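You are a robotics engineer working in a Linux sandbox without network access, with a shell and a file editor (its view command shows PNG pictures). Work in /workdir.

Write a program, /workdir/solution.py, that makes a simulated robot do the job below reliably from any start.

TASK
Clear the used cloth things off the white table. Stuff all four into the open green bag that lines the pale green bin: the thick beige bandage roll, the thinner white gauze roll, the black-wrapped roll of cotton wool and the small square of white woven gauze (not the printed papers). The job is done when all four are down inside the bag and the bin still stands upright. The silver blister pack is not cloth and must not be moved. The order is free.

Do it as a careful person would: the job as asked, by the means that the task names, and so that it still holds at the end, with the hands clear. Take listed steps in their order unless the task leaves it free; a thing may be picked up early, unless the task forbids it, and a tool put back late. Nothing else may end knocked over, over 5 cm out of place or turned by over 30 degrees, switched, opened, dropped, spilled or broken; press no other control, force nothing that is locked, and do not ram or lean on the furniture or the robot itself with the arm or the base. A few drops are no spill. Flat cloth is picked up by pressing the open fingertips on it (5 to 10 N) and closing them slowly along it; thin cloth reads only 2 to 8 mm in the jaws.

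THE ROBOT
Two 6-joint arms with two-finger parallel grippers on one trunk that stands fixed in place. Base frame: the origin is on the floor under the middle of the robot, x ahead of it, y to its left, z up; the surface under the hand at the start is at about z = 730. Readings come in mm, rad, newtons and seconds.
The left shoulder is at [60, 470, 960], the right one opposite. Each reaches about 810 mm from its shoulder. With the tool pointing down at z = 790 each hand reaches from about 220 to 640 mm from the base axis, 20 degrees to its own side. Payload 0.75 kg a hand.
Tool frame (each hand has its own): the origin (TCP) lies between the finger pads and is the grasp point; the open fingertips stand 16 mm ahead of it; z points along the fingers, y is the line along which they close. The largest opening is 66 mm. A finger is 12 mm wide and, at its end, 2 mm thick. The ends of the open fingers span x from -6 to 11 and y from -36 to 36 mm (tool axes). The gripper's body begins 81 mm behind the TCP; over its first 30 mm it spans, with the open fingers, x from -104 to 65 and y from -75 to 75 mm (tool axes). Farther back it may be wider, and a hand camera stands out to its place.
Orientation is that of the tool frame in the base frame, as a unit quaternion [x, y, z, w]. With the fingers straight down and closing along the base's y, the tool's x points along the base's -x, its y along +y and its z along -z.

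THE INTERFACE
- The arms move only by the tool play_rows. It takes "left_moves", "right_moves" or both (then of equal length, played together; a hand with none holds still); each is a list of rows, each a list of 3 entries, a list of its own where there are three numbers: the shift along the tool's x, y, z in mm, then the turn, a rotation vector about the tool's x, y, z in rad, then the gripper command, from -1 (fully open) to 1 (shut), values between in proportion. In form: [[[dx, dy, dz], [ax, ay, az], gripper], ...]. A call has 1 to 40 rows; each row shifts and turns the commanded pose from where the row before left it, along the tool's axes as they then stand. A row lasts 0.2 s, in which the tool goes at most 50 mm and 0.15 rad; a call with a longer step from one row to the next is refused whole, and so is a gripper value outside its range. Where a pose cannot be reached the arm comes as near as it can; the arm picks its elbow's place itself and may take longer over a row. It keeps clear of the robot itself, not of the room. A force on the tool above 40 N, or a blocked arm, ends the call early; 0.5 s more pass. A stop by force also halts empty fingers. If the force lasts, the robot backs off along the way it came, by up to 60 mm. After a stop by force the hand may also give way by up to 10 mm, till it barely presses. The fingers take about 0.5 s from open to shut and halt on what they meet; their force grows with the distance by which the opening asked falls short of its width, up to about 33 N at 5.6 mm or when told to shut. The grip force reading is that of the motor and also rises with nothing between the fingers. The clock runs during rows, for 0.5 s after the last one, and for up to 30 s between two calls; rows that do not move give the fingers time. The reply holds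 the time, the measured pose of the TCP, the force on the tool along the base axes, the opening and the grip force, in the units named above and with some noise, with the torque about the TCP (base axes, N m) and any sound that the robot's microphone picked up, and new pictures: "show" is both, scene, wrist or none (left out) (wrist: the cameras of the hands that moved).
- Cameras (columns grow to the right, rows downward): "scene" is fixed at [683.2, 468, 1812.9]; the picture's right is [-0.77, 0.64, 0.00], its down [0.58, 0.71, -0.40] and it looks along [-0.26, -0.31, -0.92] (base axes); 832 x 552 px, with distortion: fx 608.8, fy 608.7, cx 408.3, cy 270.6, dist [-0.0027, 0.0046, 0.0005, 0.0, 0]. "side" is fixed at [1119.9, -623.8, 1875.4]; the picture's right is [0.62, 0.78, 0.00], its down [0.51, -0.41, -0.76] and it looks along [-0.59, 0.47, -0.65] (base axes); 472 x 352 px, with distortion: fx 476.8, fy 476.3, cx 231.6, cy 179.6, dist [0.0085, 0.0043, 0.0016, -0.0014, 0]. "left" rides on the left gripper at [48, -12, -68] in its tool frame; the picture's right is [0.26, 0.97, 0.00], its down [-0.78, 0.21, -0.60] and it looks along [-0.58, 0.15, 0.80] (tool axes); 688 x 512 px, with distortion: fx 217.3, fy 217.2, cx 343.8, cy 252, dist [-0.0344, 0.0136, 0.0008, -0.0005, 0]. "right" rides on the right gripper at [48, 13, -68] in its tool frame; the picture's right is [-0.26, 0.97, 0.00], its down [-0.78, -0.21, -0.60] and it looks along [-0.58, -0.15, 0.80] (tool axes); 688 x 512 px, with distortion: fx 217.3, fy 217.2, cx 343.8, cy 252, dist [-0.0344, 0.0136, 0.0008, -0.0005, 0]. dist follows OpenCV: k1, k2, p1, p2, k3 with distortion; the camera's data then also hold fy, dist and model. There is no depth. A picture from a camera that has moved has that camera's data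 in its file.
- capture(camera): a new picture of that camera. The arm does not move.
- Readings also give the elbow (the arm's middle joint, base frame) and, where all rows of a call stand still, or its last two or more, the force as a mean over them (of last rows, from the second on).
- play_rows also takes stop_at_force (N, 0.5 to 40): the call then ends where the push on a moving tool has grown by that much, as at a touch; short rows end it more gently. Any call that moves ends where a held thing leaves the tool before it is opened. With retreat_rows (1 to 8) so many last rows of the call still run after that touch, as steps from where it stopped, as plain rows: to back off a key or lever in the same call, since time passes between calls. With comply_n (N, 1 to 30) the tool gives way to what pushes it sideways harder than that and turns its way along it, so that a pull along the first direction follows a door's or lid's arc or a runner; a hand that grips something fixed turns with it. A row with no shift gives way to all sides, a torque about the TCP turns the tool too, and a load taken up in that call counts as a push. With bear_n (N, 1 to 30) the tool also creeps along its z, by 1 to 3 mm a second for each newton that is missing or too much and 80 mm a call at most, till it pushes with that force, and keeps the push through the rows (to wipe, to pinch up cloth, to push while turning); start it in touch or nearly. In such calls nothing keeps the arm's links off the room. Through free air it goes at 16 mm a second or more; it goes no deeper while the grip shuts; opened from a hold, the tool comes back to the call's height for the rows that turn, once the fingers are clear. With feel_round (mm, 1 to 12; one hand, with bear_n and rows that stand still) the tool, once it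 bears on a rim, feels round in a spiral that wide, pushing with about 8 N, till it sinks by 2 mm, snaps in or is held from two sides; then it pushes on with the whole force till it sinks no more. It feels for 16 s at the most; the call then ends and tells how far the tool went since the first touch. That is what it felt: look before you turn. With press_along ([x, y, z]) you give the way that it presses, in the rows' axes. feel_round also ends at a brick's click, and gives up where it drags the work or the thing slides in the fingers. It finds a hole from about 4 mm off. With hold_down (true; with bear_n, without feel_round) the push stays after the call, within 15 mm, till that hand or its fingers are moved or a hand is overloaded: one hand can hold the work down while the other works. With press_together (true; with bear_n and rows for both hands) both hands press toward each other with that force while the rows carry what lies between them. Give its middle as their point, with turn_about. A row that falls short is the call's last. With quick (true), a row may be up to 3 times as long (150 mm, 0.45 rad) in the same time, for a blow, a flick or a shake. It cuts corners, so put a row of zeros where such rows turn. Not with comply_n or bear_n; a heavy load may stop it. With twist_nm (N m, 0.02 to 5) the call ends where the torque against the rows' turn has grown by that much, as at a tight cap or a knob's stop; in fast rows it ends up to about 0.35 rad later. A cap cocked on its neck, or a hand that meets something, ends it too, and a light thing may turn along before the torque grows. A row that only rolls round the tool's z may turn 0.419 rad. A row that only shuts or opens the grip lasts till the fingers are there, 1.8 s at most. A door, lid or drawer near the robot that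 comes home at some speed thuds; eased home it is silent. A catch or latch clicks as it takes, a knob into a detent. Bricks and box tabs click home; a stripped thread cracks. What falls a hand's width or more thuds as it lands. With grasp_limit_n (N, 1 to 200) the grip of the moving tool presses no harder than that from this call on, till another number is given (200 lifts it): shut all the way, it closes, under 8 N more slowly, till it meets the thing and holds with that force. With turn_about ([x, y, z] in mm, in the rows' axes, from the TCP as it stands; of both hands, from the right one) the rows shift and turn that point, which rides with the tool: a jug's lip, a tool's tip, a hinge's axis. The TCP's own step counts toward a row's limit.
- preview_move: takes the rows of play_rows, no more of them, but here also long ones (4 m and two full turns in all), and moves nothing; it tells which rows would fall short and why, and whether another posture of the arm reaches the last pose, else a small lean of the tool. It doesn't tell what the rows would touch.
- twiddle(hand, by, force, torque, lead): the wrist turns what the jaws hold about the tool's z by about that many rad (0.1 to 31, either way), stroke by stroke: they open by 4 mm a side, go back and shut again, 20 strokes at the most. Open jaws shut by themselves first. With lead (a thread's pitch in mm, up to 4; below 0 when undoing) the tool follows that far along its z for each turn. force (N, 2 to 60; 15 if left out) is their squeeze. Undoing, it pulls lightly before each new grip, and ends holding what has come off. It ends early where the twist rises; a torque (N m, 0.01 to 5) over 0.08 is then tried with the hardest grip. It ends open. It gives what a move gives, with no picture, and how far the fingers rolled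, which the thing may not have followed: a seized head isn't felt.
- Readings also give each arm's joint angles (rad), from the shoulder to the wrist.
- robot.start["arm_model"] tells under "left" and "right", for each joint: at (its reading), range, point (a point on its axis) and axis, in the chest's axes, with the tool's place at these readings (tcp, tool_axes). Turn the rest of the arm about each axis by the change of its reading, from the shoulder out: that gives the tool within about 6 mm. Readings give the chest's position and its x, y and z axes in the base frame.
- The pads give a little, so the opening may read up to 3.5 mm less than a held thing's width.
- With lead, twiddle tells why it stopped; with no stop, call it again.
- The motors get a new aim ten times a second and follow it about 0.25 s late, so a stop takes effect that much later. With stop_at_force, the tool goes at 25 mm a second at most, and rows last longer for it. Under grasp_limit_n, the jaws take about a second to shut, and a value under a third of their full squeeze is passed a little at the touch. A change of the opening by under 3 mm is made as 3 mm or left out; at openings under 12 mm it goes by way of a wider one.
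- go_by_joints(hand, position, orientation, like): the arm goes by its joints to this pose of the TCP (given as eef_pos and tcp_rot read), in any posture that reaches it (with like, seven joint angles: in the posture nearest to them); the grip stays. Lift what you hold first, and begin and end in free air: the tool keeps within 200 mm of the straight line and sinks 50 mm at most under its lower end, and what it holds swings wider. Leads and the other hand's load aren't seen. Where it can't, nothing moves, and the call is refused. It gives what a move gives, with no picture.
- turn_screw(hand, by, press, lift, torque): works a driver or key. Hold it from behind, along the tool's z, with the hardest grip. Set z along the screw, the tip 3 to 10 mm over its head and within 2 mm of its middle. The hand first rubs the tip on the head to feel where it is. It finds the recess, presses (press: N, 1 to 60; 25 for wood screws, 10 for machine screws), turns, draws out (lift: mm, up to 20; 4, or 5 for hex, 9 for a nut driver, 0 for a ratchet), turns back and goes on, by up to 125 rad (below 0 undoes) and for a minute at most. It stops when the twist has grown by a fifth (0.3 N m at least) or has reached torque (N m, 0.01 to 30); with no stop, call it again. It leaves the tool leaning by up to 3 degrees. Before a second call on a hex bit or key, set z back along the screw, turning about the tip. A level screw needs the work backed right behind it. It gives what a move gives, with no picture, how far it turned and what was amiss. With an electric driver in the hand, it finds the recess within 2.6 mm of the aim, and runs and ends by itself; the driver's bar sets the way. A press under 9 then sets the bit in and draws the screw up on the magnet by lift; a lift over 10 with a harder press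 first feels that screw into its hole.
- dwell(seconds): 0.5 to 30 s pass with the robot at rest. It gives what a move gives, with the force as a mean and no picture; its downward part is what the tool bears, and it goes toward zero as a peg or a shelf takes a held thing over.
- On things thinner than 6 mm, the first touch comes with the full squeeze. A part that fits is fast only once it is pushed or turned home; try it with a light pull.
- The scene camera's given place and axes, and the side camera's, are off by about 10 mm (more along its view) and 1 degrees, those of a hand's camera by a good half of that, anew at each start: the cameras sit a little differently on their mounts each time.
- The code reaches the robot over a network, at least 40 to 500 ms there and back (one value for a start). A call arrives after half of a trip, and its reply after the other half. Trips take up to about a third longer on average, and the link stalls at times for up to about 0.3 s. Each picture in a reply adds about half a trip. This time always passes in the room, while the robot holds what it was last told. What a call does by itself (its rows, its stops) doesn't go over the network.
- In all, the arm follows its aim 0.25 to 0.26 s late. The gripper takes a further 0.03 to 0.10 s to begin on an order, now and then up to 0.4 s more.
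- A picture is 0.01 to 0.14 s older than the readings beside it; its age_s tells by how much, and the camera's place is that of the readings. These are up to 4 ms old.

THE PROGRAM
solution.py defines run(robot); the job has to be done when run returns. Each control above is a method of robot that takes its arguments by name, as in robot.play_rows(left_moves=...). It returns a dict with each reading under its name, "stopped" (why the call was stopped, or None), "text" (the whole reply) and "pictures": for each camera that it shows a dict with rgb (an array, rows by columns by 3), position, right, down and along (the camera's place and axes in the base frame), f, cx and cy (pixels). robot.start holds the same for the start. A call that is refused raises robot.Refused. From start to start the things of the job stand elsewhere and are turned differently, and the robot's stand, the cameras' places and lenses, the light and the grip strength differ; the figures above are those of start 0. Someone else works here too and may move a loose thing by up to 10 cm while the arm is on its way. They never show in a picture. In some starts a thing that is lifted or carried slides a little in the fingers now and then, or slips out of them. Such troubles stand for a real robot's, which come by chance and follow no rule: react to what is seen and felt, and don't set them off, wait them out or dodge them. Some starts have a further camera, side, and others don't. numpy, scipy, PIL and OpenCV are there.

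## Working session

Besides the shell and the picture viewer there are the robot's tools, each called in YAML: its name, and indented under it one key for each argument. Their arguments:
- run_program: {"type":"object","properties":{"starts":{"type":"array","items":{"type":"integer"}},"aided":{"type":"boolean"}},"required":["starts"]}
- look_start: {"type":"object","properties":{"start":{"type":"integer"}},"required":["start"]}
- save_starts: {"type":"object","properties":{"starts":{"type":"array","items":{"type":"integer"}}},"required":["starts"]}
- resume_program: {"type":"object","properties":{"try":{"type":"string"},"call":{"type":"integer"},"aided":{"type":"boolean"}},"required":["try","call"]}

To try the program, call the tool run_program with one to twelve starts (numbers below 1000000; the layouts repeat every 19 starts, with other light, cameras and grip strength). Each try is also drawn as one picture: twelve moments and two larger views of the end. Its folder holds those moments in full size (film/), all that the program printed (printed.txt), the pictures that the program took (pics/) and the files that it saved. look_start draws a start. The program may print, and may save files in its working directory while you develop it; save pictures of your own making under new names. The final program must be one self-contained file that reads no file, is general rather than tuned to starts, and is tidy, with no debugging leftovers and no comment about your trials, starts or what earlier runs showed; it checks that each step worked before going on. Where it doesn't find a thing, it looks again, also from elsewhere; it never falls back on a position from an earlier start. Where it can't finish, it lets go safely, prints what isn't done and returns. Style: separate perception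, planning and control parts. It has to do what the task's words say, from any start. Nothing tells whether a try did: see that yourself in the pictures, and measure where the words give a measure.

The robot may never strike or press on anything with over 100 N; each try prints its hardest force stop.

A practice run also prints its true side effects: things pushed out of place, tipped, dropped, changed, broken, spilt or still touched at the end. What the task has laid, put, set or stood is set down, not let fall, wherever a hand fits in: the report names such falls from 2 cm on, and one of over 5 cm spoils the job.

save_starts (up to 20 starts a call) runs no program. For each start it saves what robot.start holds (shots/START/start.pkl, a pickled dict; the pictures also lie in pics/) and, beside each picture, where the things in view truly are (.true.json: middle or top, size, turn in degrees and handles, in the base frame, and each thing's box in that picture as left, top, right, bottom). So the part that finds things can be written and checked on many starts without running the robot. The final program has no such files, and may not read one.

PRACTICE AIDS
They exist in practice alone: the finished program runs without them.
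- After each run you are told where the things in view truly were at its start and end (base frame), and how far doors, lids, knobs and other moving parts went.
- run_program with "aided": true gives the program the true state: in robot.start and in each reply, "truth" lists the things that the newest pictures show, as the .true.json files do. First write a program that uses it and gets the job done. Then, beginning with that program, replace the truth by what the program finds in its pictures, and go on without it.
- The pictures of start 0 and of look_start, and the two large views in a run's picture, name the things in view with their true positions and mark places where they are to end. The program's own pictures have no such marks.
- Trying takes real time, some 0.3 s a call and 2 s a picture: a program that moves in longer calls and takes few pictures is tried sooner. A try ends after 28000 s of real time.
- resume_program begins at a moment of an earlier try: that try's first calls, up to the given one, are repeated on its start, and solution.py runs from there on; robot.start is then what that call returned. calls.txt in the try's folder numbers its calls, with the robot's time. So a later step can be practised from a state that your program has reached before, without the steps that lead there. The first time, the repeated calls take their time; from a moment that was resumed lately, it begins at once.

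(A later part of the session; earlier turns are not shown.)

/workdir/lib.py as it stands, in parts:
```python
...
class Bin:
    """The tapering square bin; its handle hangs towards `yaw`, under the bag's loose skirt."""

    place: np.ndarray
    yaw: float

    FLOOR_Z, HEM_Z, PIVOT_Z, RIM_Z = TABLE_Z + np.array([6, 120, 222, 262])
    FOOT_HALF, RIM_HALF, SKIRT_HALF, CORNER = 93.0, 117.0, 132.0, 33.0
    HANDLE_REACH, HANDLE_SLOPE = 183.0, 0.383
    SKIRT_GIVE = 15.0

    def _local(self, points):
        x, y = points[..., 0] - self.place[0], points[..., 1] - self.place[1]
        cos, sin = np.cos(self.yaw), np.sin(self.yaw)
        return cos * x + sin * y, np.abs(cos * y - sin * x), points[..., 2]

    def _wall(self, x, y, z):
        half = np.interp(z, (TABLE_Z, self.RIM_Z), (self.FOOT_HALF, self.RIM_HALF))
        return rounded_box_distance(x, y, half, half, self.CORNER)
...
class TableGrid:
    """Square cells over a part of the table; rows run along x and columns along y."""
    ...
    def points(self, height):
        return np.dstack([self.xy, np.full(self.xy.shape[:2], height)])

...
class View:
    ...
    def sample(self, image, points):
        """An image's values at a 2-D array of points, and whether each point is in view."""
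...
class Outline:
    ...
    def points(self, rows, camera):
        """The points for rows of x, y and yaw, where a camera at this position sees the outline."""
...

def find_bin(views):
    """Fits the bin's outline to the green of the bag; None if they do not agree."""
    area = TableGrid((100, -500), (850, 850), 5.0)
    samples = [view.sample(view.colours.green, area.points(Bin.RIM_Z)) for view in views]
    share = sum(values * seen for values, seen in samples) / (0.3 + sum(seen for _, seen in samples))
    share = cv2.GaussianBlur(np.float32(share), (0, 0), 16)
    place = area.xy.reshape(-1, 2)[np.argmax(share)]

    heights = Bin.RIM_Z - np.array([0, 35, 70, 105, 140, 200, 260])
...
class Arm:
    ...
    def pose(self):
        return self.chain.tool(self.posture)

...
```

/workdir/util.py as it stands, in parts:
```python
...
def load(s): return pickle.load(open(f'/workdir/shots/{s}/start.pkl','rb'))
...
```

```bash
cd /workdir && cat src/7_control.py build.py p2.py util.py
```

```text
# ======================================================================== Control

class Arm:
    """Moves one hand through true postures, allowing for the sag of its soft joints."""

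    ROW_TURN = 0.11
    MOST_ROWS = 40
    PINCH_OPENING = 46.0
    PINCH_PRESS = 7.0

    def __init__(self, robot, chain):
        self.robot, self.chain, self.hand = robot, chain, chain.hand
        self.reading = robot.start
        self.aim = chain.tool(chain.angles(self.reading))
        self.grip = -1.0

    @property
    def posture(self):
        return self.chain.angles(self.reading) + self.chain.offsets

    @property
    def pose(self):
        return self.chain.tool(self.posture)

    @property
    def opening(self):
        return self.reading[f"{self.hand}_opening"]

    @property
    def sag(self):
        """What the joints fall short of their aim."""
        return self.chain.solve(*self.aim) - self.chain.angles(self.reading)

    def _play(self, rows, show="none", **options):
        self.reading = self.robot.play_rows(**{f"{self.hand}_moves": rows}, show=show, **options)
        return self.reading["stopped"]

    def _still(self, count):
        return [[[0, 0, 0], [0, 0, 0], self.grip]] * count

    def _rows(self, postures, step):
        """Rows through the postures that begin and end slowly; the aim moves on to their end."""
        tcps, tools = self.chain.tool(postures - self.chain.offsets)
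        tcps, tools = np.vstack([[self.aim[0]], tcps]), Rotation.from_matrix(np.vstack([[self.aim[1]], tools]))
        sizes = np.maximum(np.linalg.norm(np.diff(tcps, axis=0), axis=1) / step,
                           (tools[:-1].inv() * tools[1:]).magnitude() / self.ROW_TURN)
        along = np.append(0, np.cumsum(sizes + 1e-6))
        count = int(along[-1]) + 3
        pace = np.minimum(np.minimum(np.arange(1, count + 1), np.arange(count, 0, -1)), 3)
        marks = np.minimum(np.cumsum(pace) / pace.sum() * along[-1], along[-1])
        rows = []
        for tcp, axes in zip(np.column_stack([np.interp(marks, along, c) for c in tcps.T]),
                             Slerp(along, tools)(marks).as_matrix()):
            rows.append([((tcp - self.aim[0]) @ self.aim[1]).tolist(),
                         rotation_vector(self.aim[1].T @ axes).tolist(), self.grip])
            self.aim = tcp, axes
        return rows

    def follow(self, postures, step=30.0, **options):
        """Plays a path at `step` a row at the most; gives the reason if it was stopped on the way."""
        rows = self._rows(postures, step)
        for first in range(0, len(rows), self.MOST_ROWS):
            stopped = self._play(rows[first:first + self.MOST_ROWS], **options)
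            if stopped:
                self.aim = self.chain.tool(self.chain.angles(self.reading))
                return stopped
        return None

    def glide(self, tcp, axes, step=20.0, **options):
        """A straight move that keeps up the present allowance for sag."""
        return self.follow(straight(self.chain, self.pose, (tcp, axes)) + self.sag, step, **options)

    def set_opening(self, opening):
        self.grip = 1 - 2 * opening / FULL_OPENING
        self._play(self._still(4))

    def pinch(self):
        """Presses the fingertips on the table and draws them together slowly."""
        down = (-UP @ self.aim[1]).tolist()
        self._play(self._still(10), bear_n=self.PINCH_PRESS, press_along=down)
        closing = [[[0, 0, 0], [0, 0, 0], grip] for grip in np.linspace(self.grip, 1, 16).tolist()]
        self.grip = 1.0
        self._play(closing + self._still(3), bear_n=self.PINCH_PRESS, press_along=down)

    def photograph(self, show):
        self._play(self._still(1), show)
        return self.reading
import glob,sys
src=''.join(open(f).read() for f in sorted(glob.glob('/workdir/src/[0-9]*.py'))).rstrip('\n')+'\n'
open('/workdir/lib.py','w').write(src)
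if len(sys.argv)>1:
    open('/workdir/solution.py','w').write(src+('' if sys.argv[1]=='final' else '\n\n'+open(sys.argv[1]).read()))
import pickle
np.set_printoptions(suppress=True,precision=1,linewidth=200)
NAMES={'gauze swab':(SQUARE,21),'gauze bandage':(GAUZE,91),'crepe bandage':(BANDAGE,17),'cotton wool roll':(COTTON,1)}
def run(robot):
    st=robot.start
    T={t['name']:t for t in st['truth']}
    ch={h:Chain(h,st) for h in HANDS};cal=Calibration(ch)
    for c in st['pictures']: cal.add(cal.view(c,st),True)
    cal.solve(40)
    a=Arm(robot,ch['left']);c=a.chain;log=[('start',st)]
    play=a._play
    def rep(tag,p=None):
        r=a.reading
        print(tag,'t',r['clock'],'stop',r['stopped'],'pose',a.pose[0],'err',None if p is None else a.pose[0]-p,'aim-meas',a.aim[0]-r['left_eef_pos'],'sag',np.degrees(a.sag),'F',np.array(r['left_ft_force']),'open',r['left_opening'],r['left_grasp_force'])
    def look(an=None,show='wrist'):
        r=a.photograph(show);log.append(('left',r))
        for t in r['truth']:T[t['name']]=t
        if an is not None: cal.add(cal.view('left',r),an);cal.solve(20 if an else 4)
    th=[Thing(k,np.array(T[n]['centre'][:2]),np.radians(y)) for n,(k,y) in NAMES.items()]
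    sp=Space(Bin(np.array(T['waste bin']['centre'][:2]),np.radians(T['waste bin']['yaw'])),th)
    def go(p,R,ld=None): a.follow(sp.route(c,a.posture,c.solve(np.array(p,float),R),ld));rep('go',p)
    b=np.array(T['waste bin']['centre']);az=c.azimuth(b)
    go(b*[1,1,0]+[0,0,1120]-80*heading(az),downward(az,.3));look(True)
    go([330,80,1080],downward(-.96,.3));look(True)
    for trial in range(3):
        x=Thing(SQUARE,np.array(T['gauze swab']['centre'][:2]),0.3);print(T['gauze swab'])
        k=plan_grasp(c,sp,x)
        go(k.top,k.axes);look(False)
        a.set_opening(46)
        for s in (.5,.2,.06): a.glide(k.tcp+s*k.back,k.axes);rep('down',k.tcp+s*k.back)
        look()
        def spy(rows,show='none',**o):
            r=play(rows,show,**o);rep('  spy');return r
        a._play=spy;a.pinch();a._play=play;look();rep('pinched')
        a.aim=c.tool(c.angles(a.reading))
        a.follow(straight(c,a.pose,(k.top,k.axes)),15);rep('lifted',k.top);look(show='both');print(T['gauze swab'])
        p,R=c.tool(c.solve(k.top+[0,0,30],k.axes)-c.offsets)
        r=robot.go_by_joints(hand='left',position=p.tolist(),orientation=Rotation.from_matrix(R).as_quat().tolist(),like=list(a.reading['left_joint angles']));a.reading=r;a.aim=(p,R);rep('joints',k.top+[0,0,30])
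        if trial==2: break
        if trial==0: a.glide(k.tcp+[0,0,25],k.axes)
        else: a.glide(k.tcp+[30,30,250],k.axes)
        a.set_opening(66)
        go([330,80,1080],downward(-.96,.3));look(False,'both')
    ld=Load.of(x,k.tcp,k.axes);r=plan_release(c,sp,ld,0,[])
    go(r.top,r.axes,ld);look()
    for s in (.8,.5,.25): a.glide(r.tcp+s*r.back,r.axes);rep('in',r.tcp+s*r.back)
    a.glide(r.tcp,r.axes,stop_at_force=10);rep('in',r.tcp);look()
    a.set_opening(66);look()
    a.glide(r.tcp+.2*r.back,r.axes);rep('out',r.tcp+.2*r.back);a.glide(r.top,r.axes);rep('out',r.top);look(show='both')
    pickle.dump(log,open('log.pkl','wb'))
import pickle,json,glob,os,cv2,numpy as np
def load(s): return pickle.load(open(f'/workdir/shots/{s}/start.pkl','rb'))
def truth(s,cam='*'):
    T={}
    for f in glob.glob(f'/workdir/shots/{s}/pics/000_{cam}.true.json'):
        for t in json.load(open(f))['things']: T[t['name']]=t
    return T
def proj(p,X):
    X=np.asarray(X,float)
    R=np.array([p['right'],p['down'],p['along']]);c=(X-p['position'])@R.T
    x=c[...,0]/c[...,2];y=c[...,1]/c[...,2];k1,k2,p1,p2,k3=p['dist'];r2=x*x+y*y
    g=1+k1*r2+k2*r2*r2+k3*r2**3
    return np.stack([p['f']*(x*g+2*p1*x*y+p2*(r2+2*x*x))+p['cx'],p['fy']*(y*g+p1*(r2+2*y*y)+2*p2*x*y)+p['cy']],-1)
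def ortho(p,x0,x1,y0,y1,res=1.,z=730):
    xs=np.arange(x0,x1,res);ys=np.arange(y0,y1,res)
    X=np.stack(list(np.meshgrid(xs,ys,indexing='ij'))+[np.full((len(xs),len(ys)),z)],-1)
    uv=proj(p,X).astype(np.float32)
    return cv2.remap(p['rgb'],uv[...,0],uv[...,1],cv2.INTER_CUBIC)
```

View /workdir/start0/pics/000_scene.png

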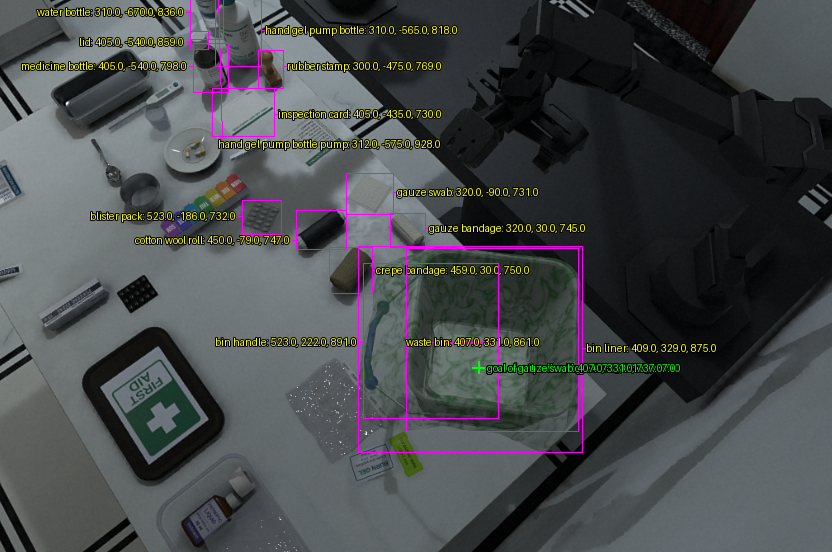

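```bash
cd /workdir && cat p1.py t5.py t11.py t9.py t12.py grid.py; ls runs; ls runs/006_start0; cat runs/006_start0/printed.txt | head -70
```

```text
import pickle
np.set_printoptions(suppress=True,precision=1,linewidth=200)
def run(robot):
    st=robot.start
    T={t['name']:t for t in st['truth']}
    ch={h:Chain(h,st) for h in HANDS};cal=Calibration(ch)
    for c in st['pictures']: cal.add(cal.view(c,st),True)
    cal.solve(40)
    A={h:Arm(robot,ch[h],cal) for h in HANDS}
    a=A['left'];c=ch['left'];log=[('start',st)]
    def rep(tag,p=None):
        r=a.reading
        print(tag,'t',r['clock'],'stop',r['stopped'],'pose',a.pose[0],'err',None if p is None else a.pose[0]-p,'aim-meas',a.aim[0]-r['left_eef_pos'],'sag',np.degrees(a.sag),'F',np.array(r['left_ft_force']),'open',r['left_opening'],r['left_grasp_force'],[l for l in r['text'].split('\n') if 'sound' in l or 'hear' in l])
    def go(p,R,tag='',trim=False,look=None,**k):
        p=np.array(p,float);p0,R0=a.pose
        s=np.linspace(0,1,21)[1:]
        q=c.solve(p0+s[:,None]*(p-p0),Slerp([0,1],Rotation.from_matrix([R0,R]))(s).as_matrix())
        if not c.allows(q,.1).all(): print('not allowed',q[-1])
        sag=a.sag
        q=q+sag*(1 if trim else (1-s)[:,None])
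        a.follow(q,show='wrist' if look is not None else 'none',**k)
        if look is not None:
            log.append(('left',a.reading))
            if look!='x':
                cal.add(cal.view('left',a.reading),look);cal.solve(20 if look else 4)
        rep(tag,p)
    def grip(g,n=4,**k):
        a.grip=g;a.play(a.still(n),**k);rep('grip')
    b=np.array(T['waste bin']['centre']);az=c.azimuth(b);by=np.radians(T['waste bin']['yaw'])
    go(b*[1,1,0]+[0,0,1120]-80*heading(az),downward(az,.3),'bin',look=True)
    go([330,80,1080],downward(-.96,.3),'work',look=True)
    def tool(p,yaw,lean):
        # fingers close across the line of the given yaw
        az=c.azimuth(p);z=downward(az,lean)[:,2];y=np.cross(z,heading(yaw));y/=np.linalg.norm(y)
        if y@downward(az,lean)[:,1]<0:y=-y
        return np.column_stack([np.cross(y,z),y,z])
    def drop(z):
        yaw=by+np.round((az-by)/(np.pi/2))*np.pi/2
        R=downward(yaw);p=b*[1,1,0]-18*heading(yaw)
        go(a.pose[0]*[1,1,0]+[0,0,1070],a.pose[1],'up',look='x')
        go(p+[0,0,1070],R,'over')
        if z<990: go(p+[0,0,980],R,'mouth');go(p+[0,0,z],R,'in',trim=True,step=20,look='x')
        else: go(p+[0,0,z],R,'in')
        grip(-1,show='both')
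        go(p+[0,0,1070],R,'out',look='x')
    for name,yaw,z in(('gauze bandage',91,1000),('gauze swab',21,775),('crepe bandage',17,775)):
        p=np.array(T[name]['centre']);p[2]=753
        R=tool(p,np.radians(yaw),0.3 if name[0]=='c' else 0)
        go(p*[1,1,0]+[0,0,1050]-(60*heading(c.azimuth(p)) if name[0]=='c' else 0),R,name)
        go(p-110*R[:,2],R,'pre',look=False)
        if name=='gauze swab':
            grip(-.55)
            go(p+[0,0,3],R,'near',trim=True,step=15,look='x')
            a.play(a.still(10),bear_n=7);rep('bear');print(a.reading['text'])
            a.play([[[0,0,0],[0,0,0],g] for g in np.linspace(-.55,1,18)]+[[[0,0,0],[0,0,0],1]]*3,bear_n=7,show='wrist');a.grip=1;rep('pinch');log.append(('left',a.reading))
        else:
            go(p,R,'at',trim=True,step=15,look='x')
            grip(1,6,show='wrist');log.append(('left',a.reading))
        go(p-100*R[:,2],R,'lift',step=15,look='x')
        if name[0]=='c': go(p*[1,1,0]+[0,0,1050]-60*heading(c.azimuth(p)),R,name)
        drop(z)
    pickle.dump(log,open('log.pkl','wb'))
from lib import *
import pickle,glob,time,sys
np.set_printoptions(suppress=True,precision=1,linewidth=200)
for f in sorted(glob.glob('runs/004*/log.pkl')):
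    L=pickle.load(open(f,'rb'));st=L[0][1];t=time.process_time()
    ch={h:Chain(h,st) for h in HANDS};cal=Calibration(ch);V=[]
    for c in st['pictures']:
        v=cal.view(c,st);cal.add(v,True);V.append(v)
    cal.solve(40);p0=[v.position.copy() for v in V]
    for i,(h,r) in enumerate(L[1:]):
        v=cal.view(h,r);an=i in(0,3,4,5);cal.add(v,an);V.append(v);cal.solve(20 if an else 4)
    print(f[5:16],'t %.0f'%(time.process_time()-t),[sum(len(m[0]) for k,m in cal.matches.items() if v in k) for v in V],'scene moved',V[0].position-p0[0])
    for h in HANDS:
        vs=[v for v in V if v.camera==h];play=np.array([cal.values[v] for v in vs])
        e=np.array([cal.true_tool(v)[0]-ch[h].tool(v.angles)[0] for v in vs])
        print('  ',h[0],'dq',np.degrees(ch[h].offsets),'mnt',cal.values['mount',h][:3],h in cal.tip_rays,'play',np.abs(play[:,:3]).max(0),np.degrees(np.abs(play[:,3:]).max(0)),'e0',e[0],'e',e[-2])
    pickle.dump((V,{t['name']:t for _,r in L[::-1] for t in r['truth']}),open(f.replace('log','views'),'wb'))
from lib import *
import pickle,glob,time
np.set_printoptions(suppress=True,precision=1,linewidth=200)
NAMES={'gauze square':('gauze swab',21),'gauze roll':('gauze bandage',91),'bandage roll':('crepe bandage',17),'cotton wool roll':('cotton wool roll',1)}
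AREA=TableGrid((200,-400),(760,600),4.)
for f in sorted(glob.glob('runs/004*/views.pkl')):
    V,T=pickle.load(open(f,'rb'));t=time.process_time();S=V
    b=T['waste bin'];o=f[9:16]
    for idx in ((0,),(0,4,5,7),(4,5,7),(6,)):
        B,m=find_bin([S[i] for i in idx]);o+=' | %s %4.1f %.3f'%(B.place-b['centre'][:2],(np.degrees(B.yaw)-b['yaw']+180)%360-180,m)
    print(o,'t %.1f'%(time.process_time()-t));t=time.process_time()
    B=Bin(np.array(b['centre'][:2]),np.radians(b['yaw']))
    for idx in ((0,7),):
        F=find_things([S[i] for i in idx],KINDS,B,AREA,0.1);o='      '
        for n,(tn,y) in NAMES.items():
            x=F.get(n);per=90 if 'square' in n else 180
            o+=' | none' if x is None else ' | %s %4.0f %.2f%s'%(x.place-T[tn]['centre'][:2],(np.degrees(x.yaw)-y+per/2)%per-per/2,x.score,'F'*(x.kind is FOLDED))
        print(o,'t %.1f'%(time.process_time()-t))
from lib import *
from util import load,truth
import time
np.set_printoptions(suppress=True,precision=0,linewidth=200)
NAMES={'gauze swab':(SQUARE,21),'gauze bandage':(GAUZE,91),'crepe bandage':(BANDAGE,17),'cotton wool roll':(COTTON,1)}
for s in range(19):
    st=load(s);T=truth(s);ch={h:Chain(h,st) for h in HANDS}
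    th=[Thing(k,np.array(T[n]['centre'][:2]),np.radians(y)) for n,(k,y) in NAMES.items()]
    sp=Space(Bin(np.array(T['waste bin']['centre'][:2]),np.radians(T['waste bin']['yaw'])),th)
    out=[];t=time.process_time()
    for x in th:
        g={h:plan_grasp(ch[h],sp,x) for h in HANDS}
        o=x.kind.name[:7]
        for h in HANDS:
            k=g[h]
            o+=' -' if k is None else ' %.1f(l%.0f c%.0f)'%(k.cost,np.degrees(np.arccos(-k.axes[2,2])),sp.bin_clearance(ch[h],ch[h].solve(k.tcp,k.axes)))
        out.append(o)
    t1=time.process_time()
    k=g['left'] or g['right'];ld=Load.of(x,k.tcp,k.axes);r=plan_release(ch['left'],sp,ld,0,[]);t2=time.process_time()
    q=ch['left'].solve(r.tcp,r.axes)
    k=plan_grasp(ch['left'],sp,th[0]);p=None if k is None else sp.route(ch['left'],ch['left'].solve(k.top,k.axes),ch['left'].solve(r.top,r.axes),ld)
    print(s,' | '.join(out),'| rel z%.0f c%.0f'%(r.tcp[2],sp.bin_clearance(ch['left'],q,ld)),None if p is None else len(p),'t %.1f %.1f %.1f'%(t1-t,t2-t1,time.process_time()-t2))
from lib import *
import pickle,sys
np.set_printoptions(suppress=True,precision=1,linewidth=200)
ims=[]
for s in (19,3,20,29,51,26):
    V,T=pickle.load(open(f'runs/004_start{s}/views.pkl','rb'));b=T['waste bin'];B=Bin(np.array(b['centre'][:2]),np.radians(b['yaw']))
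    c=np.array(T['cotton wool roll']['centre'][:2]);row=[]
    for i in (0,7,9,12):
        v=V[i];F=find_things([v],[COTTON],B,TableGrid(c-100,c+100,4.),0.1);x=F.get(COTTON.name)
        G=TableGrid(c-(70,50),c+(70,50),.55);im,_=v.sample(v.rgb,G.points(746.5));im=np.uint8(np.clip(im[...,::-1]*(200/np.percentile(v.rgb,92)),0,255)).copy()
        e,_=v.sample(v.colours.black,G.points(746.5));im2=cv2.cvtColor(np.uint8(e*255),8)
        if x:
            P=Outline(COTTON).points(np.array([[*x.place,x.yaw]]),v.position)[0][:35]
            for p in v.at_height(v.rays(v.project(P)),746.5): cv2.circle(im,tuple(((p[:2]-G.low)/.55).astype(int)[::-1].tolist()),1,(0,0,255),-1)
            cv2.putText(im,'%s %.2f'%(x.place-c,x.score),(2,14),0,.45,(0,120,255),1)
        row+= [im,im2]
    ims.append(np.hstack(row))
cv2.imwrite('v/a.png',np.vstack(ims[:4]))
import sys,cv2,numpy as np
out=sys.argv[1];nc=int(sys.argv[2]);sc=float(sys.argv[3]);fs=sys.argv[4:]
ims=[]
for f in fs:
    im=cv2.imread(f)
    im=np.clip(im*(190/max(40,np.percentile(im,92))),0,255).astype(np.uint8)
    im=cv2.resize(im,(int(688*sc),int(688*sc*im.shape[0]/im.shape[1])),interpolation=cv2.INTER_AREA)
    c=np.zeros((int(512*sc)+2,int(688*sc)+2,3),np.uint8);c[:im.shape[0],:im.shape[1]]=im[:c.shape[0]]
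    cv2.putText(c,f.split('/')[-1][:-4],(5,18),0,.6,(0,255,255),1);ims.append(c)
while len(ims)%nc: ims.append(ims[0]*0)
cv2.imwrite(out,np.vstack([np.hstack(ims[i:i+nc]) for i in range(0,len(ims),nc)]))
002_start2
003_start3
004_start11
004_start14
004_start19
004_start20
004_start23
004_start26
004_start27
004_start29
004_start3
004_start35
004_start37
004_start51
005_start0
006_start0
calls.txt
film
film.png
log.pkl
pics
printed.txt
solution.py
go t 5.5 stop None pose [ 334.1  360.1 1118.4] err [ 1.4 -0.6 -1.6] aim-meas [-1.3  0.1  2.1] sag [-0.4 -0.7  0.3  0.5 -0.3  0.1] F [10.  -4.7  8.6] open 65.9 0.1
go t 10.1 stop None pose [ 328.4   84.1 1080.8] err [-1.6  4.1  0.8] aim-meas [ 1.7 -4.1 -1.1] sag [-0.1  0.6 -0.7 -0.1 -0.3  0.3] F [-8.1 14.4 -7.8] open 65.9 0.1
{'name': 'gauze swab', 'centre': [320.0, -90.0, 731.0], 'corners': [[340.0, -45.0, 731.0], [275.0, -70.0, 731.0], [300.0, -135.0, 731.0], [365.0, -110.0, 731.0]], 'top_z': 731.0, 'own_corners': [[300.0, -135.0, 731.0], [365.0, -110.0, 731.0], [340.0, -45.0, 731.0], [275.0, -70.0, 731.0]], 'lies_open': 1.0}
go t 15.1 stop None pose [308.1 -58.8 846.5] err [1.5 4.  1.1] aim-meas [-1.3 -4.2 -0.4] sag [-0.2  0.3 -0.1 -0.2 -0.9  0.2] F [-8.  20.5  0.9] open 65.9 0.1
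down t 19.5 stop None pose [312.8 -75.3 796.4] err [-0.1  0.1 -1. ] aim-meas [ 0.5 -2.7  0. ] sag [ 0.1  0.2 -0.2 -0.8 -0.7  0.5] F [-9.9 21.   3.8] open 46.1 0.1
down t 20.9 stop None pose [317.  -84.8 768.7] err [ 0.4 -1.7  0.1] aim-meas [ 0.5 -0.9 -0.4] sag [ 0.1 -0.1  0.4 -0.6 -0.9  0.3] F [-10.5  23.4   4.4] open 46.1 0.0
down t 22.1 stop None pose [317.4 -85.7 755. ] err [-0.9  0.9 -0.2] aim-meas [ 0.8 -2.1 -0.1] sag [ 0.1  0.   0.1 -0.3 -1.   0.1] F [-9.6 21.2  5.2] open 46.1 0.0
  spy t 25.4 stop None pose [320.3 -90.6 746.4] err None aim-meas [-1.8  3.5  8. ] sag [ 0.  -1.4  1.  -0.3  0.9  0.1] F [-9.2 20.  11.8] open 46.1 0.1
  spy t 30.2 stop None pose [322.5 -93.7 746.9] err None aim-meas [-3.7  6.   8. ] sag [ 0.  -1.7  1.5 -0.6  1.5  0.4] F [-9.2 21.4 12. ] open 2.5 32.9
pinched t 30.9 stop None pose [322.5 -93.7 746.9] err None aim-meas [-3.7  6.   8. ] sag [ 0.  -1.7  1.5 -0.6  1.5  0.4] F [-9.4 20.8 11.6] open 2.5 32.3
lifted t 33.3 stop None pose [304.5 -57.  812.9] err [ -2.2   5.8 -32.5] aim-meas [ 2.1 -5.5 33.6] sag [-0.1 -3.2 -0.1  0.1  0.4  0.1] F [  9.6 -22.1  -5.8] open 2.2 32.6
{'name': 'gauze swab', 'centre': [307.0, -59.0, 798.0], 'corners': [[316.0, -26.0, 793.0], [274.0, -40.0, 792.0], [300.0, -92.0, 784.0], [341.0, -78.0, 791.0]], 'top_z': 814.0, 'own_corners': [[300.0, -92.0, 784.0], [341.0, -78.0, 791.0], [316.0, -26.0, 793.0], [274.0, -40.0, 792.0]], 'lies_open': 0.51}
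joints t 35.0 stop None pose [303.6 -54.9 841.4] err [ -3.1   7.9 -34. ] aim-meas [ 3.  -7.7 34.4] sag [-0.1 -3.  -0.6  0.1 -0.1  0.1] F [-0.5  4.4 -8.7] open 2.2 32.9
go t 41.9 stop None pose [ 331.    75.1 1061.9] err [  1.   -4.9 -18.1] aim-meas [-1.2  5.  18.6] sag [ 0.3 -2.3  0.1 -0.1 -0.   0.1] F [ 11. -17.   5.] open 65.9 0.1
{'name': 'gauze swab', 'centre': [323.0, -96.0, 735.0], 'corners': [[332.0, -60.0, 731.0], [286.0, -81.0, 732.0], [313.0, -134.0, 731.0], [362.0, -111.0, 732.0]], 'top_z': 747.0, 'own_corners': [[313.0, -134.0, 731.0], [362.0, -111.0, 732.0], [332.0, -60.0, 731.0], [286.0, -81.0, 732.0]], 'lies_open': 0.68}
go t 47.0 stop None pose [307.2 -59.5 836.3] err [-1.1  5.9 -8.3] aim-meas [ 1.1 -5.8  8.8] sag [-0.1 -0.4 -0.5  0.  -0.7  0.1] F [-6.3 16.7  2.8] open 65.9 0.1
down t 51.5 stop None pose [312.9 -77.6 795.1] err [-2.1  1.9 -2. ] aim-meas [ 2.8 -6.7 10.5] sag [-0.1 -0.5 -0.8  0.1 -0.6  0.3] F [-8.3 20.9  3.6] open 46.1 0.0
down t 52.9 stop None pose [318.8 -88.5 769.2] err [-0.4 -0.6  0.6] aim-meas [ 2.7 -6.6 10. ] sag [-0.  -0.5 -0.6  0.1 -0.8 -0. ] F [-8.7 22.5  4.5] open 46.1 0.1
down t 54.0 stop None pose [320.4 -92.8 755.1] err [-0.6 -0.9 -0.2] aim-meas [ 3.5 -6.1 10.7] sag [ 0.  -0.5 -0.7  0.2 -0.4 -0.4] F [-9.9 23.2  5.6] open 46.1 0.1
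  spy t 57.4 stop None pose [321.1 -94.4 746.4] err None aim-meas [ 2.6 -4.1 18.9] sag [ 0.  -1.6 -0.4  0.2  0.8 -0.2] F [-7.8 15.7 11.4] open 46.1 0.1
  spy t 63.0 stop None pose [325.4 -94.5 746.6] err None aim-meas [-1.5 -4.2 19.1] sag [-0.3 -1.7 -0.2 -0.1  1.1 -0.1] F [-9.5 21.7 11.6] open 2.5 33.4
pinched t 63.7 stop None pose [325.4 -94.5 746.6] err None aim-meas [-1.5 -4.2 19.1] sag [-0.3 -1.7 -0.2 -0.1  1.1 -0.1] F [-9.5 21.1 11.2] open 2.5 33.3
lifted t 66.1 stop None pose [304.8 -63.1 815.7] err [ -3.5   2.3 -28.9] aim-meas [ 3.  -1.9 29. ] sag [ 0.3 -2.8 -0.3 -0.1  1.3  0. ] F [  9.3 -21.6  -6.2] open 2.5 32.9
{'name': 'gauze swab', 'centre': [305.0, -64.0, 812.0], 'corners': [[305.0, -34.0, 797.0], [281.0, -46.0, 808.0], [313.0, -97.0, 824.0], [327.0, -87.0, 798.0]], 'top_z': 828.0, 'own_corners': [[302.0, -88.0, 795.0], [327.0, -87.0, 798.0], [305.0, -34.0, 797.0], [279.0, -53.0, 803.0]], 'lies_open': 0.27}
joints t 67.8 stop None pose [303.8 -58.7 841.4] err [ -4.5   6.7 -33.2] aim-meas [ 4.8 -6.8 34.4] sag [ 0.1 -2.8 -0.8 -0.   0.3  0.1] F [-2.6  3.2 -8.1] open 2.5 33.7
go t 74.5 stop None pose [ 331.6   76.4 1061.7] err [  1.6  -3.6 -18.3] aim-meas [-2.   3.6 19.4] sag [ 0.  -2.3  0.2  0.1 -0.4 -0.3] F [ 10.7 -17.    7.7] open 65.9 0.1
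{'name': 'gauze swab', 'centre': [352.0, -53.0, 737.0], 'corners': [[354.0, -17.0, 731.0], [318.0, -46.0, 743.0], [353.0, -86.0, 740.0], [390.0, -64.0, 734.0]], 'top_z': 749.0, 'own_corners': [[353.0, -86.0, 740.0], [390.0, -64.0, 734.0], [354.0, -17.0, 731.0], [318.0, -46.0, 743.0]], 'lies_open': 0.58}
go t 79.5 stop None pose [340.  -27.5 838.1] err [-1.8  6.3 -8.6] aim-meas [ 1.2 -6.3  9. ] sag [-0.1 -0.3 -1.  -0.2 -0.2  0.2] F [-9.7 19.8  1.5] open 65.9 0.0
down t 84.0 stop None pose [346.3 -40.8 798.1] err [-0.4  2.2  0.3] aim-meas [ 2.1 -7.   9.6] sag [-0.2 -0.4 -0.8 -0.  -0.6  0. ] F [-10.6  20.7   3.7] open 46.1 0.1
down t 85.4 stop None pose [349.1 -49.6 768. ] err [-0.5 -1.  -0.5] aim-meas [ 1.6 -6.6  9.4] sag [-0.1 -0.6 -0.5 -0.1 -0.7  0.1] F [-10.1  21.5   4.8] open 46.1 0.1
down t 86.6 stop None pose [350.2 -51.5 755. ] err [-0.8 -0.4  0.1] aim-meas [ 2.6 -6.5 10.1] sag [ 0.  -0.5 -0.6 -0.1 -0.6  0.1] F [-10.6  20.3   4.8] open 46.1 0.1
  spy t 89.9 stop None pose [351.  -51.7 745.6] err None aim-meas [ 2.4 -6.2 19. ] sag [ 0.  -1.6 -0.5 -0.4  0.5  0.6] F [-13.4  25.2  12.9] open 46.1 0.1
  spy t 94.9 stop None pose [353.1 -54.6 746.4] err None aim-meas [ 0.9 -2.9 18.7] sag [-0.1 -1.6 -0.4 -0.1  1.4  0. ] F [-10.6  19.1  12.6] open 2.5 32.8
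pinched t 95.6 stop None pose [353.1 -54.6 746.4] err None aim-meas [ 0.9 -2.9 18.7] sag [-0.1 -1.6 -0.4 -0.1  1.4  0. ] F [-10.5  19.8  11.5] open 2.5 33.1
lifted t 98.0 stop None pose [338.7 -32.  818.4] err [ -3.1   1.8 -28.4] aim-meas [ 2.5 -1.9 28.9] sag [ 0.1 -2.9 -0.1  0.1  1.  -0.2] F [ 10.9 -22.2  -6.4] open 2.5 32.7
{'name': 'gauze swab', 'centre': [338.0, -29.0, 814.0], 'corners': [[338.0, 1.0, 799.0], [316.0, -6.0, 813.0], [348.0, -60.0, 829.0], [360.0, -52.0, 801.0]], 'top_z': 831.0, 'own_corners': [[339.0, -52.0, 799.0], [360.0, -52.0, 801.0], [338.0, 1.0, 799.0], [312.0, -22.0, 807.0]], 'lies_open': 0.26}
joints t 99.7 stop None pose [336.8 -26.9 844. ] err [ -5.    6.9 -32.8] aim-meas [ 4.4 -7.  34.1] sag [ 0.1 -2.7 -1.  -0.1  0.4  0. ] F [-1.3  3.4 -8.2] open 2.5 32.7
go t 105.7 stop None pose [ 411.5  322.9 1078.8] err [  4.9  -2.1 -11.8] aim-meas [-4.5  2.4 12.3] sag [ 0.2 -1.9  0.1 -0.2  0.3  0.5] F [16.5 -5.9  6. ] open 2.5 33.2
in t 108.1 stop None pose [ 405.3  326.5 1028.1] err [-1.2  1.5  0.6] aim-meas [-1.8 -0.1 12.3] sag [-0.  -2.   0.3 -0.1 -0.5  0. ] F [15.7 -5.5  5.5] open 2.5 33.2
in t 110.0 stop None pose [407.4 324.9 944.8] err [ 0.9 -0.1 12.1] aim-meas [ 0.1 -0.8  0.4] sag [ 0.1 -0.2  0.3 -0.4 -0.6  0.6] F [ 3.4 -0.5  7.7] open 2.5 32.6
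in t 112.0 stop None pose [405.5 325.2 852.1] err [-1.1  0.1 -1.6] aim-meas [ 1.4 -0.4  2.1] sag [-0.  -0.2 -0.   0.  -0.2 -0.1] F [-3.6  0.   3.7] open 2.5 32.7
in t 115.7 stop None pose [407.2 326.1 774.3] err [ 0.7  1.1 -0.3] aim-meas [ 0.3 -1.8  1.7] sag [-0.  -0.3  0.1 -0.7 -0.3  0.7] F [1.4 1.  5.4] open 2.5 32.3
out t 120.8 stop None pose [397.9 327.  822.7] err [ -8.7   1.9 -15.2] aim-meas [ 8.6 -2.8 17.7] sag [-0.  -2.1 -0.9  0.3  0.4 -0.7] F [ -2.    0.8 -10.7] open 65.9 0.0
out t 124.5 stop None pose [ 404.9  326.4 1092.2] err [-1.6  1.3  1.5] aim-meas [-2.   1.  17.8] sag [ 0.1 -1.6 -1.2 -0.3  0.5 -0.4] F [-1.3  0.8 -9.1] open 65.9 0.1
```

```bash
cd /workdir && export OMP_NUM_THREADS=1 && python3 build.py && python3 t12.py && python3 - <<'E'
import pickle
L=pickle.load(open('runs/006_start0/log.pkl','rb'))
for h,r in L: print(h,list(r['pictures']),end='; ')
print();print(L[-1][1]['text']);print([k for k in L[-1][1]])
E
```

```text
start ['scene', 'right', 'left', 'side']; left ['left']; left ['left']; left ['left']; left ['left']; left ['left']; left ['scene', 'left']; left ['scene', 'left']; left ['left']; left ['left']; left ['left']; left ['scene', 'left']; left ['scene', 'left']; left ['left']; left ['left']; left ['left']; left ['scene', 'left']; left ['left']; left ['left']; left ['left']; left ['scene', 'left']; 
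clock: 125.3
left_eef_pos: [412.4, 322.2, 1092.4]
left_tcp_rot: [0.73, 0.677, -0.04, 0.081]
left_ft_force: [-1.8, -0.1, -8.6]
left_mean force: [-1.24, 0.15, -9.95]
left_wrist_torque: [-0.08, -0.44, 0.01]
left_opening: 65.9
left_grasp_force: 0.0
left_joint angles: [0.319, 0.009, 0.0, 1.464, 0.148, 1.566, -1.321]
left_elbow: [118.9, 450.0, 1259.0]
right_eef_pos: [300.2, -470.6, 1157.6]
right_tcp_rot: [0.002, 1.0, -0.001, -0.003]
right_ft_force: [0.7, -0.2, 1.2]
right_mean force: [0.58, -0.69, 1.4]
right_wrist_torque: [0.0, 0.05, -0.03]
right_opening: 65.9
right_grasp_force: 0.0
right_joint angles: [0.0, -0.337, 0.0, 1.587, -0.002, 1.899, 0.0]
right_elbow: [17.0, -469.9, 1263.0]
left joints allow a turn about the tool's z of: [1.745, -4.363]
chest position: [-0.1, -0.1, 960.2]
chest axes: [[1.0, 0.0, 0.0], [0.0, 1.0, 0.0], [0.0, 0.0, 1.0]]
['stopped', 'text', 'clock', 'left_eef_pos', 'left_tcp_rot', 'left_ft_force', 'left_mean force', 'left_wrist_torque', 'left_opening', 'left_grasp_force', 'left_joint angles', 'left_elbow', 'right_eef_pos', 'right_tcp_rot', 'right_ft_force', 'right_mean force', 'right_wrist_torque', 'right_opening', 'right_grasp_force', 'right_joint angles', 'right_elbow', "left joints allow a turn about the tool's z of", 'chest position', 'chest axes', 'truth', 'pictures']
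```

View /workdir/v/a.png

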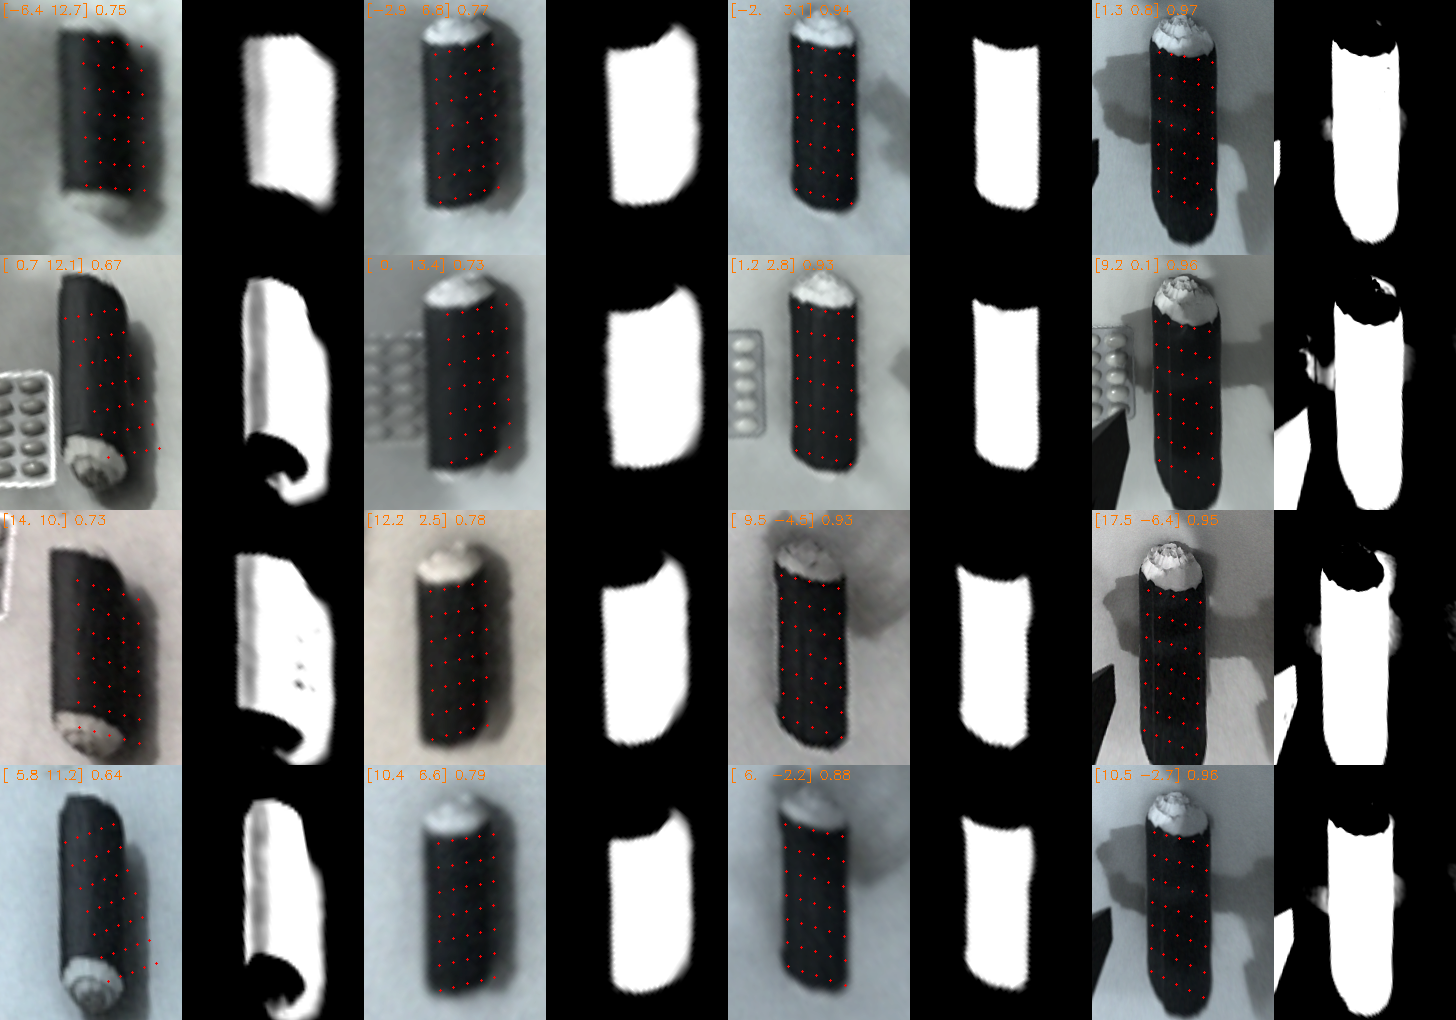

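```bash
cd /workdir && python3 - <<'E'
import re
p='src/4_find.py';s=open(p).read()
i=s.index('def find_bin(views):')
s=s[:i]+'''def find_bin(views, known=None):
    """Fits the bin's outline to the green of the bag, or gives None; a `known` bin tells the handle's side."""
    area = TableGrid((100, -500), (850, 850), 5.0)
    samples = [view.sample(view.colours.green, area.points(Bin.RIM_Z)) for view in views]
    share = sum(values * seen for values, seen in samples) / (0.3 + sum(seen for _, seen in samples))
    share = cv2.GaussianBlur(np.float32(share), (0, 0), 16)
    if share.max() < 0.2:
        return None
    place = area.xy.reshape(-1, 2)[np.argmax(share)]

    heights = Bin.RIM_Z - np.array([0, 35, 70, 105, 140, 200, 260])
    slack = np.array([0, 6, 12, 16, 22, 10, 10])[:, None]
    window = TableGrid(place - 270, place + 270, 5.0).points(Bin.RIM_Z)
    rays, green = [], []
    for view in views:
        values, seen = view.sample(view.colours.green, window)
        way = window[seen] - view.position
        rays.append(view.position + way * ((heights - view.position[2]) / (Bin.RIM_Z - view.position[2]))[:, None, None])
        green.append(values[seen])
    rays, green = np.concatenate(rays, 1), np.concatenate(green)

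    def misfit(pose, softness, every):
        """The rim is stiff, but the skirt may hang anywhere within its slack."""
        beside = Bin(pose[:2], pose[2]).beside(rays[:, ::every]) - Bin.FRINGE
        surely, perhaps = 0.5 - 0.5 * np.tanh([(beside + slack)[:5].min(0), (beside - slack).min(0)] / np.array(softness))
        return green[::every] - np.clip(green[::every], surely, perhaps)

    def fit(poses, softness, every):
        return min((optimize.least_squares(misfit, pose, x_scale=(100, 100, 1), args=(softness, every), xtol=1e-3,
                                           ftol=1e-4) for pose in poses), key=lambda found: found.cost)

    if known:
        best = fit([(*start, known.yaw + swing) for start in (place, known.place) for swing in (-0.3, 0.3)], 8, 5)
    else:
        best = fit([(*place, yaw) for yaw in np.radians(np.arange(0, 360, 30))], 12, 7)
        best = fit([best.x + (0, 0, yaw) for yaw in np.radians([0, 90, 180, 270])], 5, 3)
    best = fit([best.x], 2.5, 1)
    find_bin.misfit = 2 * best.cost / green.sum()
    return Bin(best.x[:2], best.x[2]) if 2 * best.cost < 0.12 * green.sum() else None
'''
open(p,'w').write(s)
p='src/1_geometry.py';s=open(p).read()
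s=s.replace("    SKIRT_GIVE = 15.0\n","    SKIRT_GIVE, FRINGE = 15.0, 3.0\n")
open(p,'w').write(s)
E
python3 build.py; cat > t11.py <<'E'
from lib import *
import pickle,glob,time
np.set_printoptions(suppress=True,precision=1,linewidth=200)
NAMES={'gauze square':('gauze swab',21),'gauze roll':('gauze bandage',91),'bandage roll':('crepe bandage',17),'cotton wool roll':('cotton wool roll',1)}
for f in sorted(glob.glob('runs/004*/views.pkl')):
    V,T=pickle.load(open(f,'rb'));t=time.process_time();S=V
    b=T['waste bin'];o=f[9:16];B0=Bin(np.array(b['centre'][:2]),np.radians(b['yaw']))
    n0=len([v for v in V[:4] if v.camera in('scene','side')])+2
    for idx,k in ((range(n0),None),((0,n0,n0+3),None),((n0,),B0),((n0+2,),B0)):
        B=find_bin([S[i] for i in idx],k);m=find_bin.misfit
        o+=' | None %.3f'%m if B is None else ' | %s %4.1f %.3f'%(B.place-b['centre'][:2],(np.degrees(B.yaw)-b['yaw']+180)%360-180,m)
    print(o,'t %.1f'%(time.process_time()-t),''.join(v.camera[:2]+' ' for v in V[:4]))
E
OMP_NUM_THREADS=1 python3 t11.py; cat runs/004_start3/solution.py | tail -40
```

```text
start11 | [-2.6 -3.8]  0.0 0.033 | [ 2. -3.]  0.8 0.035 | [ 2.7 -3.1]  0.4 0.032 | [ 1.3 -2.8]  0.3 0.038 t 3.8 sc ri le si 
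start14 | [8.8 3.5] -1.0 0.019 | [9.5 2.8]  0.0 0.031 | [11.7  2.6]  0.4 0.045 | [8.8 5. ]  2.7 0.050 t 3.5 sc ri le si 
start19 | [-7.6 -0.4]  0.5 0.033 | [-7.8 -1.1]  0.6 0.050 | [-8.3 -1.6] -0.4 0.053 | [-6.3 -0.1]  1.1 0.060 t 3.9 sc ri le si 
start20 | [ 6.3 -0.2] -0.9 0.017 | [ 6.9 -1.2] -0.6 0.040 | [ 9.5 -1.6]  0.4 0.042 | [ 9.3 -1.9] -0.5 0.032 t 3.0 sc ri le si 
start23 | [-2.7  1.8] -0.7 0.039 | [-0.4  2. ] -0.6 0.035 | [3.  2.1] -1.4 0.028 | [1.2 2.7] -0.6 0.029 t 3.7 sc ri le si 
start26 | [-8.5  4.8] -0.9 0.027 | [-8.1  4.7]  0.1 0.033 | [-6.   4.9]  0.7 0.039 | [-7.9  5.1]  1.1 0.035 t 3.0 sc ri le si 
start27 | [-2.3  3.8]  0.4 0.028 | [0.8 1.3]  1.5 0.044 | [-0.9  0.8]  1.2 0.051 | [-2.9  1.4]  1.3 0.045 t 3.8 sc ri le si 
start29 | [4.2 1.2] -0.5 0.029 | [8.9 0.1] -1.6 0.035 | [10.7  0.7] -1.2 0.047 | [8.4 2.3]  0.3 0.051 t 3.3 sc ri le si 
start3/ | [-5.5  3.1]  1.0 0.035 | [-1.7  0.8]  0.5 0.026 | [1.4 0.8]  0.1 0.030 | [-2.8  2.7] -0.3 0.041 t 3.8 sc ri le si 
start35 | [4.  1.6] -0.7 0.029 | [8.4 0.9]  0.8 0.043 | [8.4 0.6]  0.3 0.046 | [5.5 1.1]  0.6 0.046 t 3.9 sc ri le si 
start37 | [-1.  -2.7]  0.4 0.030 | [ 1.  -3.3]  1.4 0.036 | [ 4.4 -2.8]  2.0 0.059 | [ 0.2 -1.1]  0.9 0.046 t 3.8 sc ri le si 
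start51 | [-2.5 -6.5] -2.6 0.023 | [-0.3 -6.2] -1.1 0.028 | [-1.2 -5. ] -0.2 0.037 | [-1.9 -4. ] -0.2 0.044 t 3.6 sc ri le si 
    A=Rz(q[0])@Ry(q[1]); el=SH[hand]+A@[59.55,0,300]
    B=A@Ry(q[2]); w=el+B@[0,0,300]
    R=B@Rz(q[3])@Ry(q[4])@Rz(q[5])
    return w+R@[0,0,199.7],R
def pose(r,h): return np.array(r[h+'_eef_pos']),Rot.from_quat(r[h+'_tcp_rot']).as_matrix()
def down(yaw=0,lean=0,roll=0):
    return Rz(np.radians(yaw))@Ry(np.pi-np.radians(lean))@Rz(np.radians(roll))
def rows_to(p0,R0,p1,R1,g,step=30,turn=.12,hold=0):
    rv=Rot.from_matrix(R0.T@R1).as_rotvec()
    n=int(max(1,np.ceil(np.linalg.norm(p1-p0)/step),np.ceil(np.linalg.norm(rv)/turn)))
    rows=[];R=R0
    for i in range(n):
        rows.append([(R.T@(p1-p0)/n).tolist(),(rv/n).tolist(),g]);R=R@Rot.from_rotvec(rv/n).as_matrix()
    return rows+[[[0,0,0],[0,0,0],g]]*hold
def run(robot):
    r=robot.start
    log=[('start',r)]
    T={t['name']:t for t in r['truth']}
    cmd={h:pose(r,h) for h in ('left','right')}
    def go(h,p,R,g=-1,show='wrist',**k):
        p=np.array(p,float)
        r=robot.play_rows(**{h+'_moves':rows_to(*cmd[h],p,R,g,hold=2,step=40)},show=show,**k)
        cmd[h]=(p,R)
        if show!='none': log.append((h,r))
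        return r
    b=np.array(T['waste bin']['centre']);d=b-SH['left'];az=np.arctan2(d[1],d[0]);u=np.array([np.cos(az),np.sin(az),0]);v=np.array([-u[1],u[0],0]);b[2]=1120
    go('left',b-80*u-50*v,down(np.degrees(az)-8,18))
    go('left',b-60*u+60*v,down(np.degrees(az)+8,15,20))
    go('left',b*[1,1,0]+[0,0,1050],down(np.degrees(az),0,0))
    go('left',[330,80,1080],down(-55,18))
    go('left',[280,420,1150],down(0),show='none')
    go('right',[330,-280,1080],down(35,10))
    go('right',[340,-140,980],down(50,15))
    s=np.array(T['gauze swab']['centre']);c=np.array(T['cotton wool roll']['centre'])
    go('right',s+[0,0,100],down(45,0,20))
    go('right',s+[0,0,45],down(45,0,20),g=-.4)
    go('right',c+[-40,-20,90],down(40,25,30),show='none')
    go('right',c+[-20,-8,45],down(40,30,30))
    go('right',[330,-250,1080],down(35,10),g=1,show='both')
    pickle.dump(log,open('log.pkl','wb'))
```

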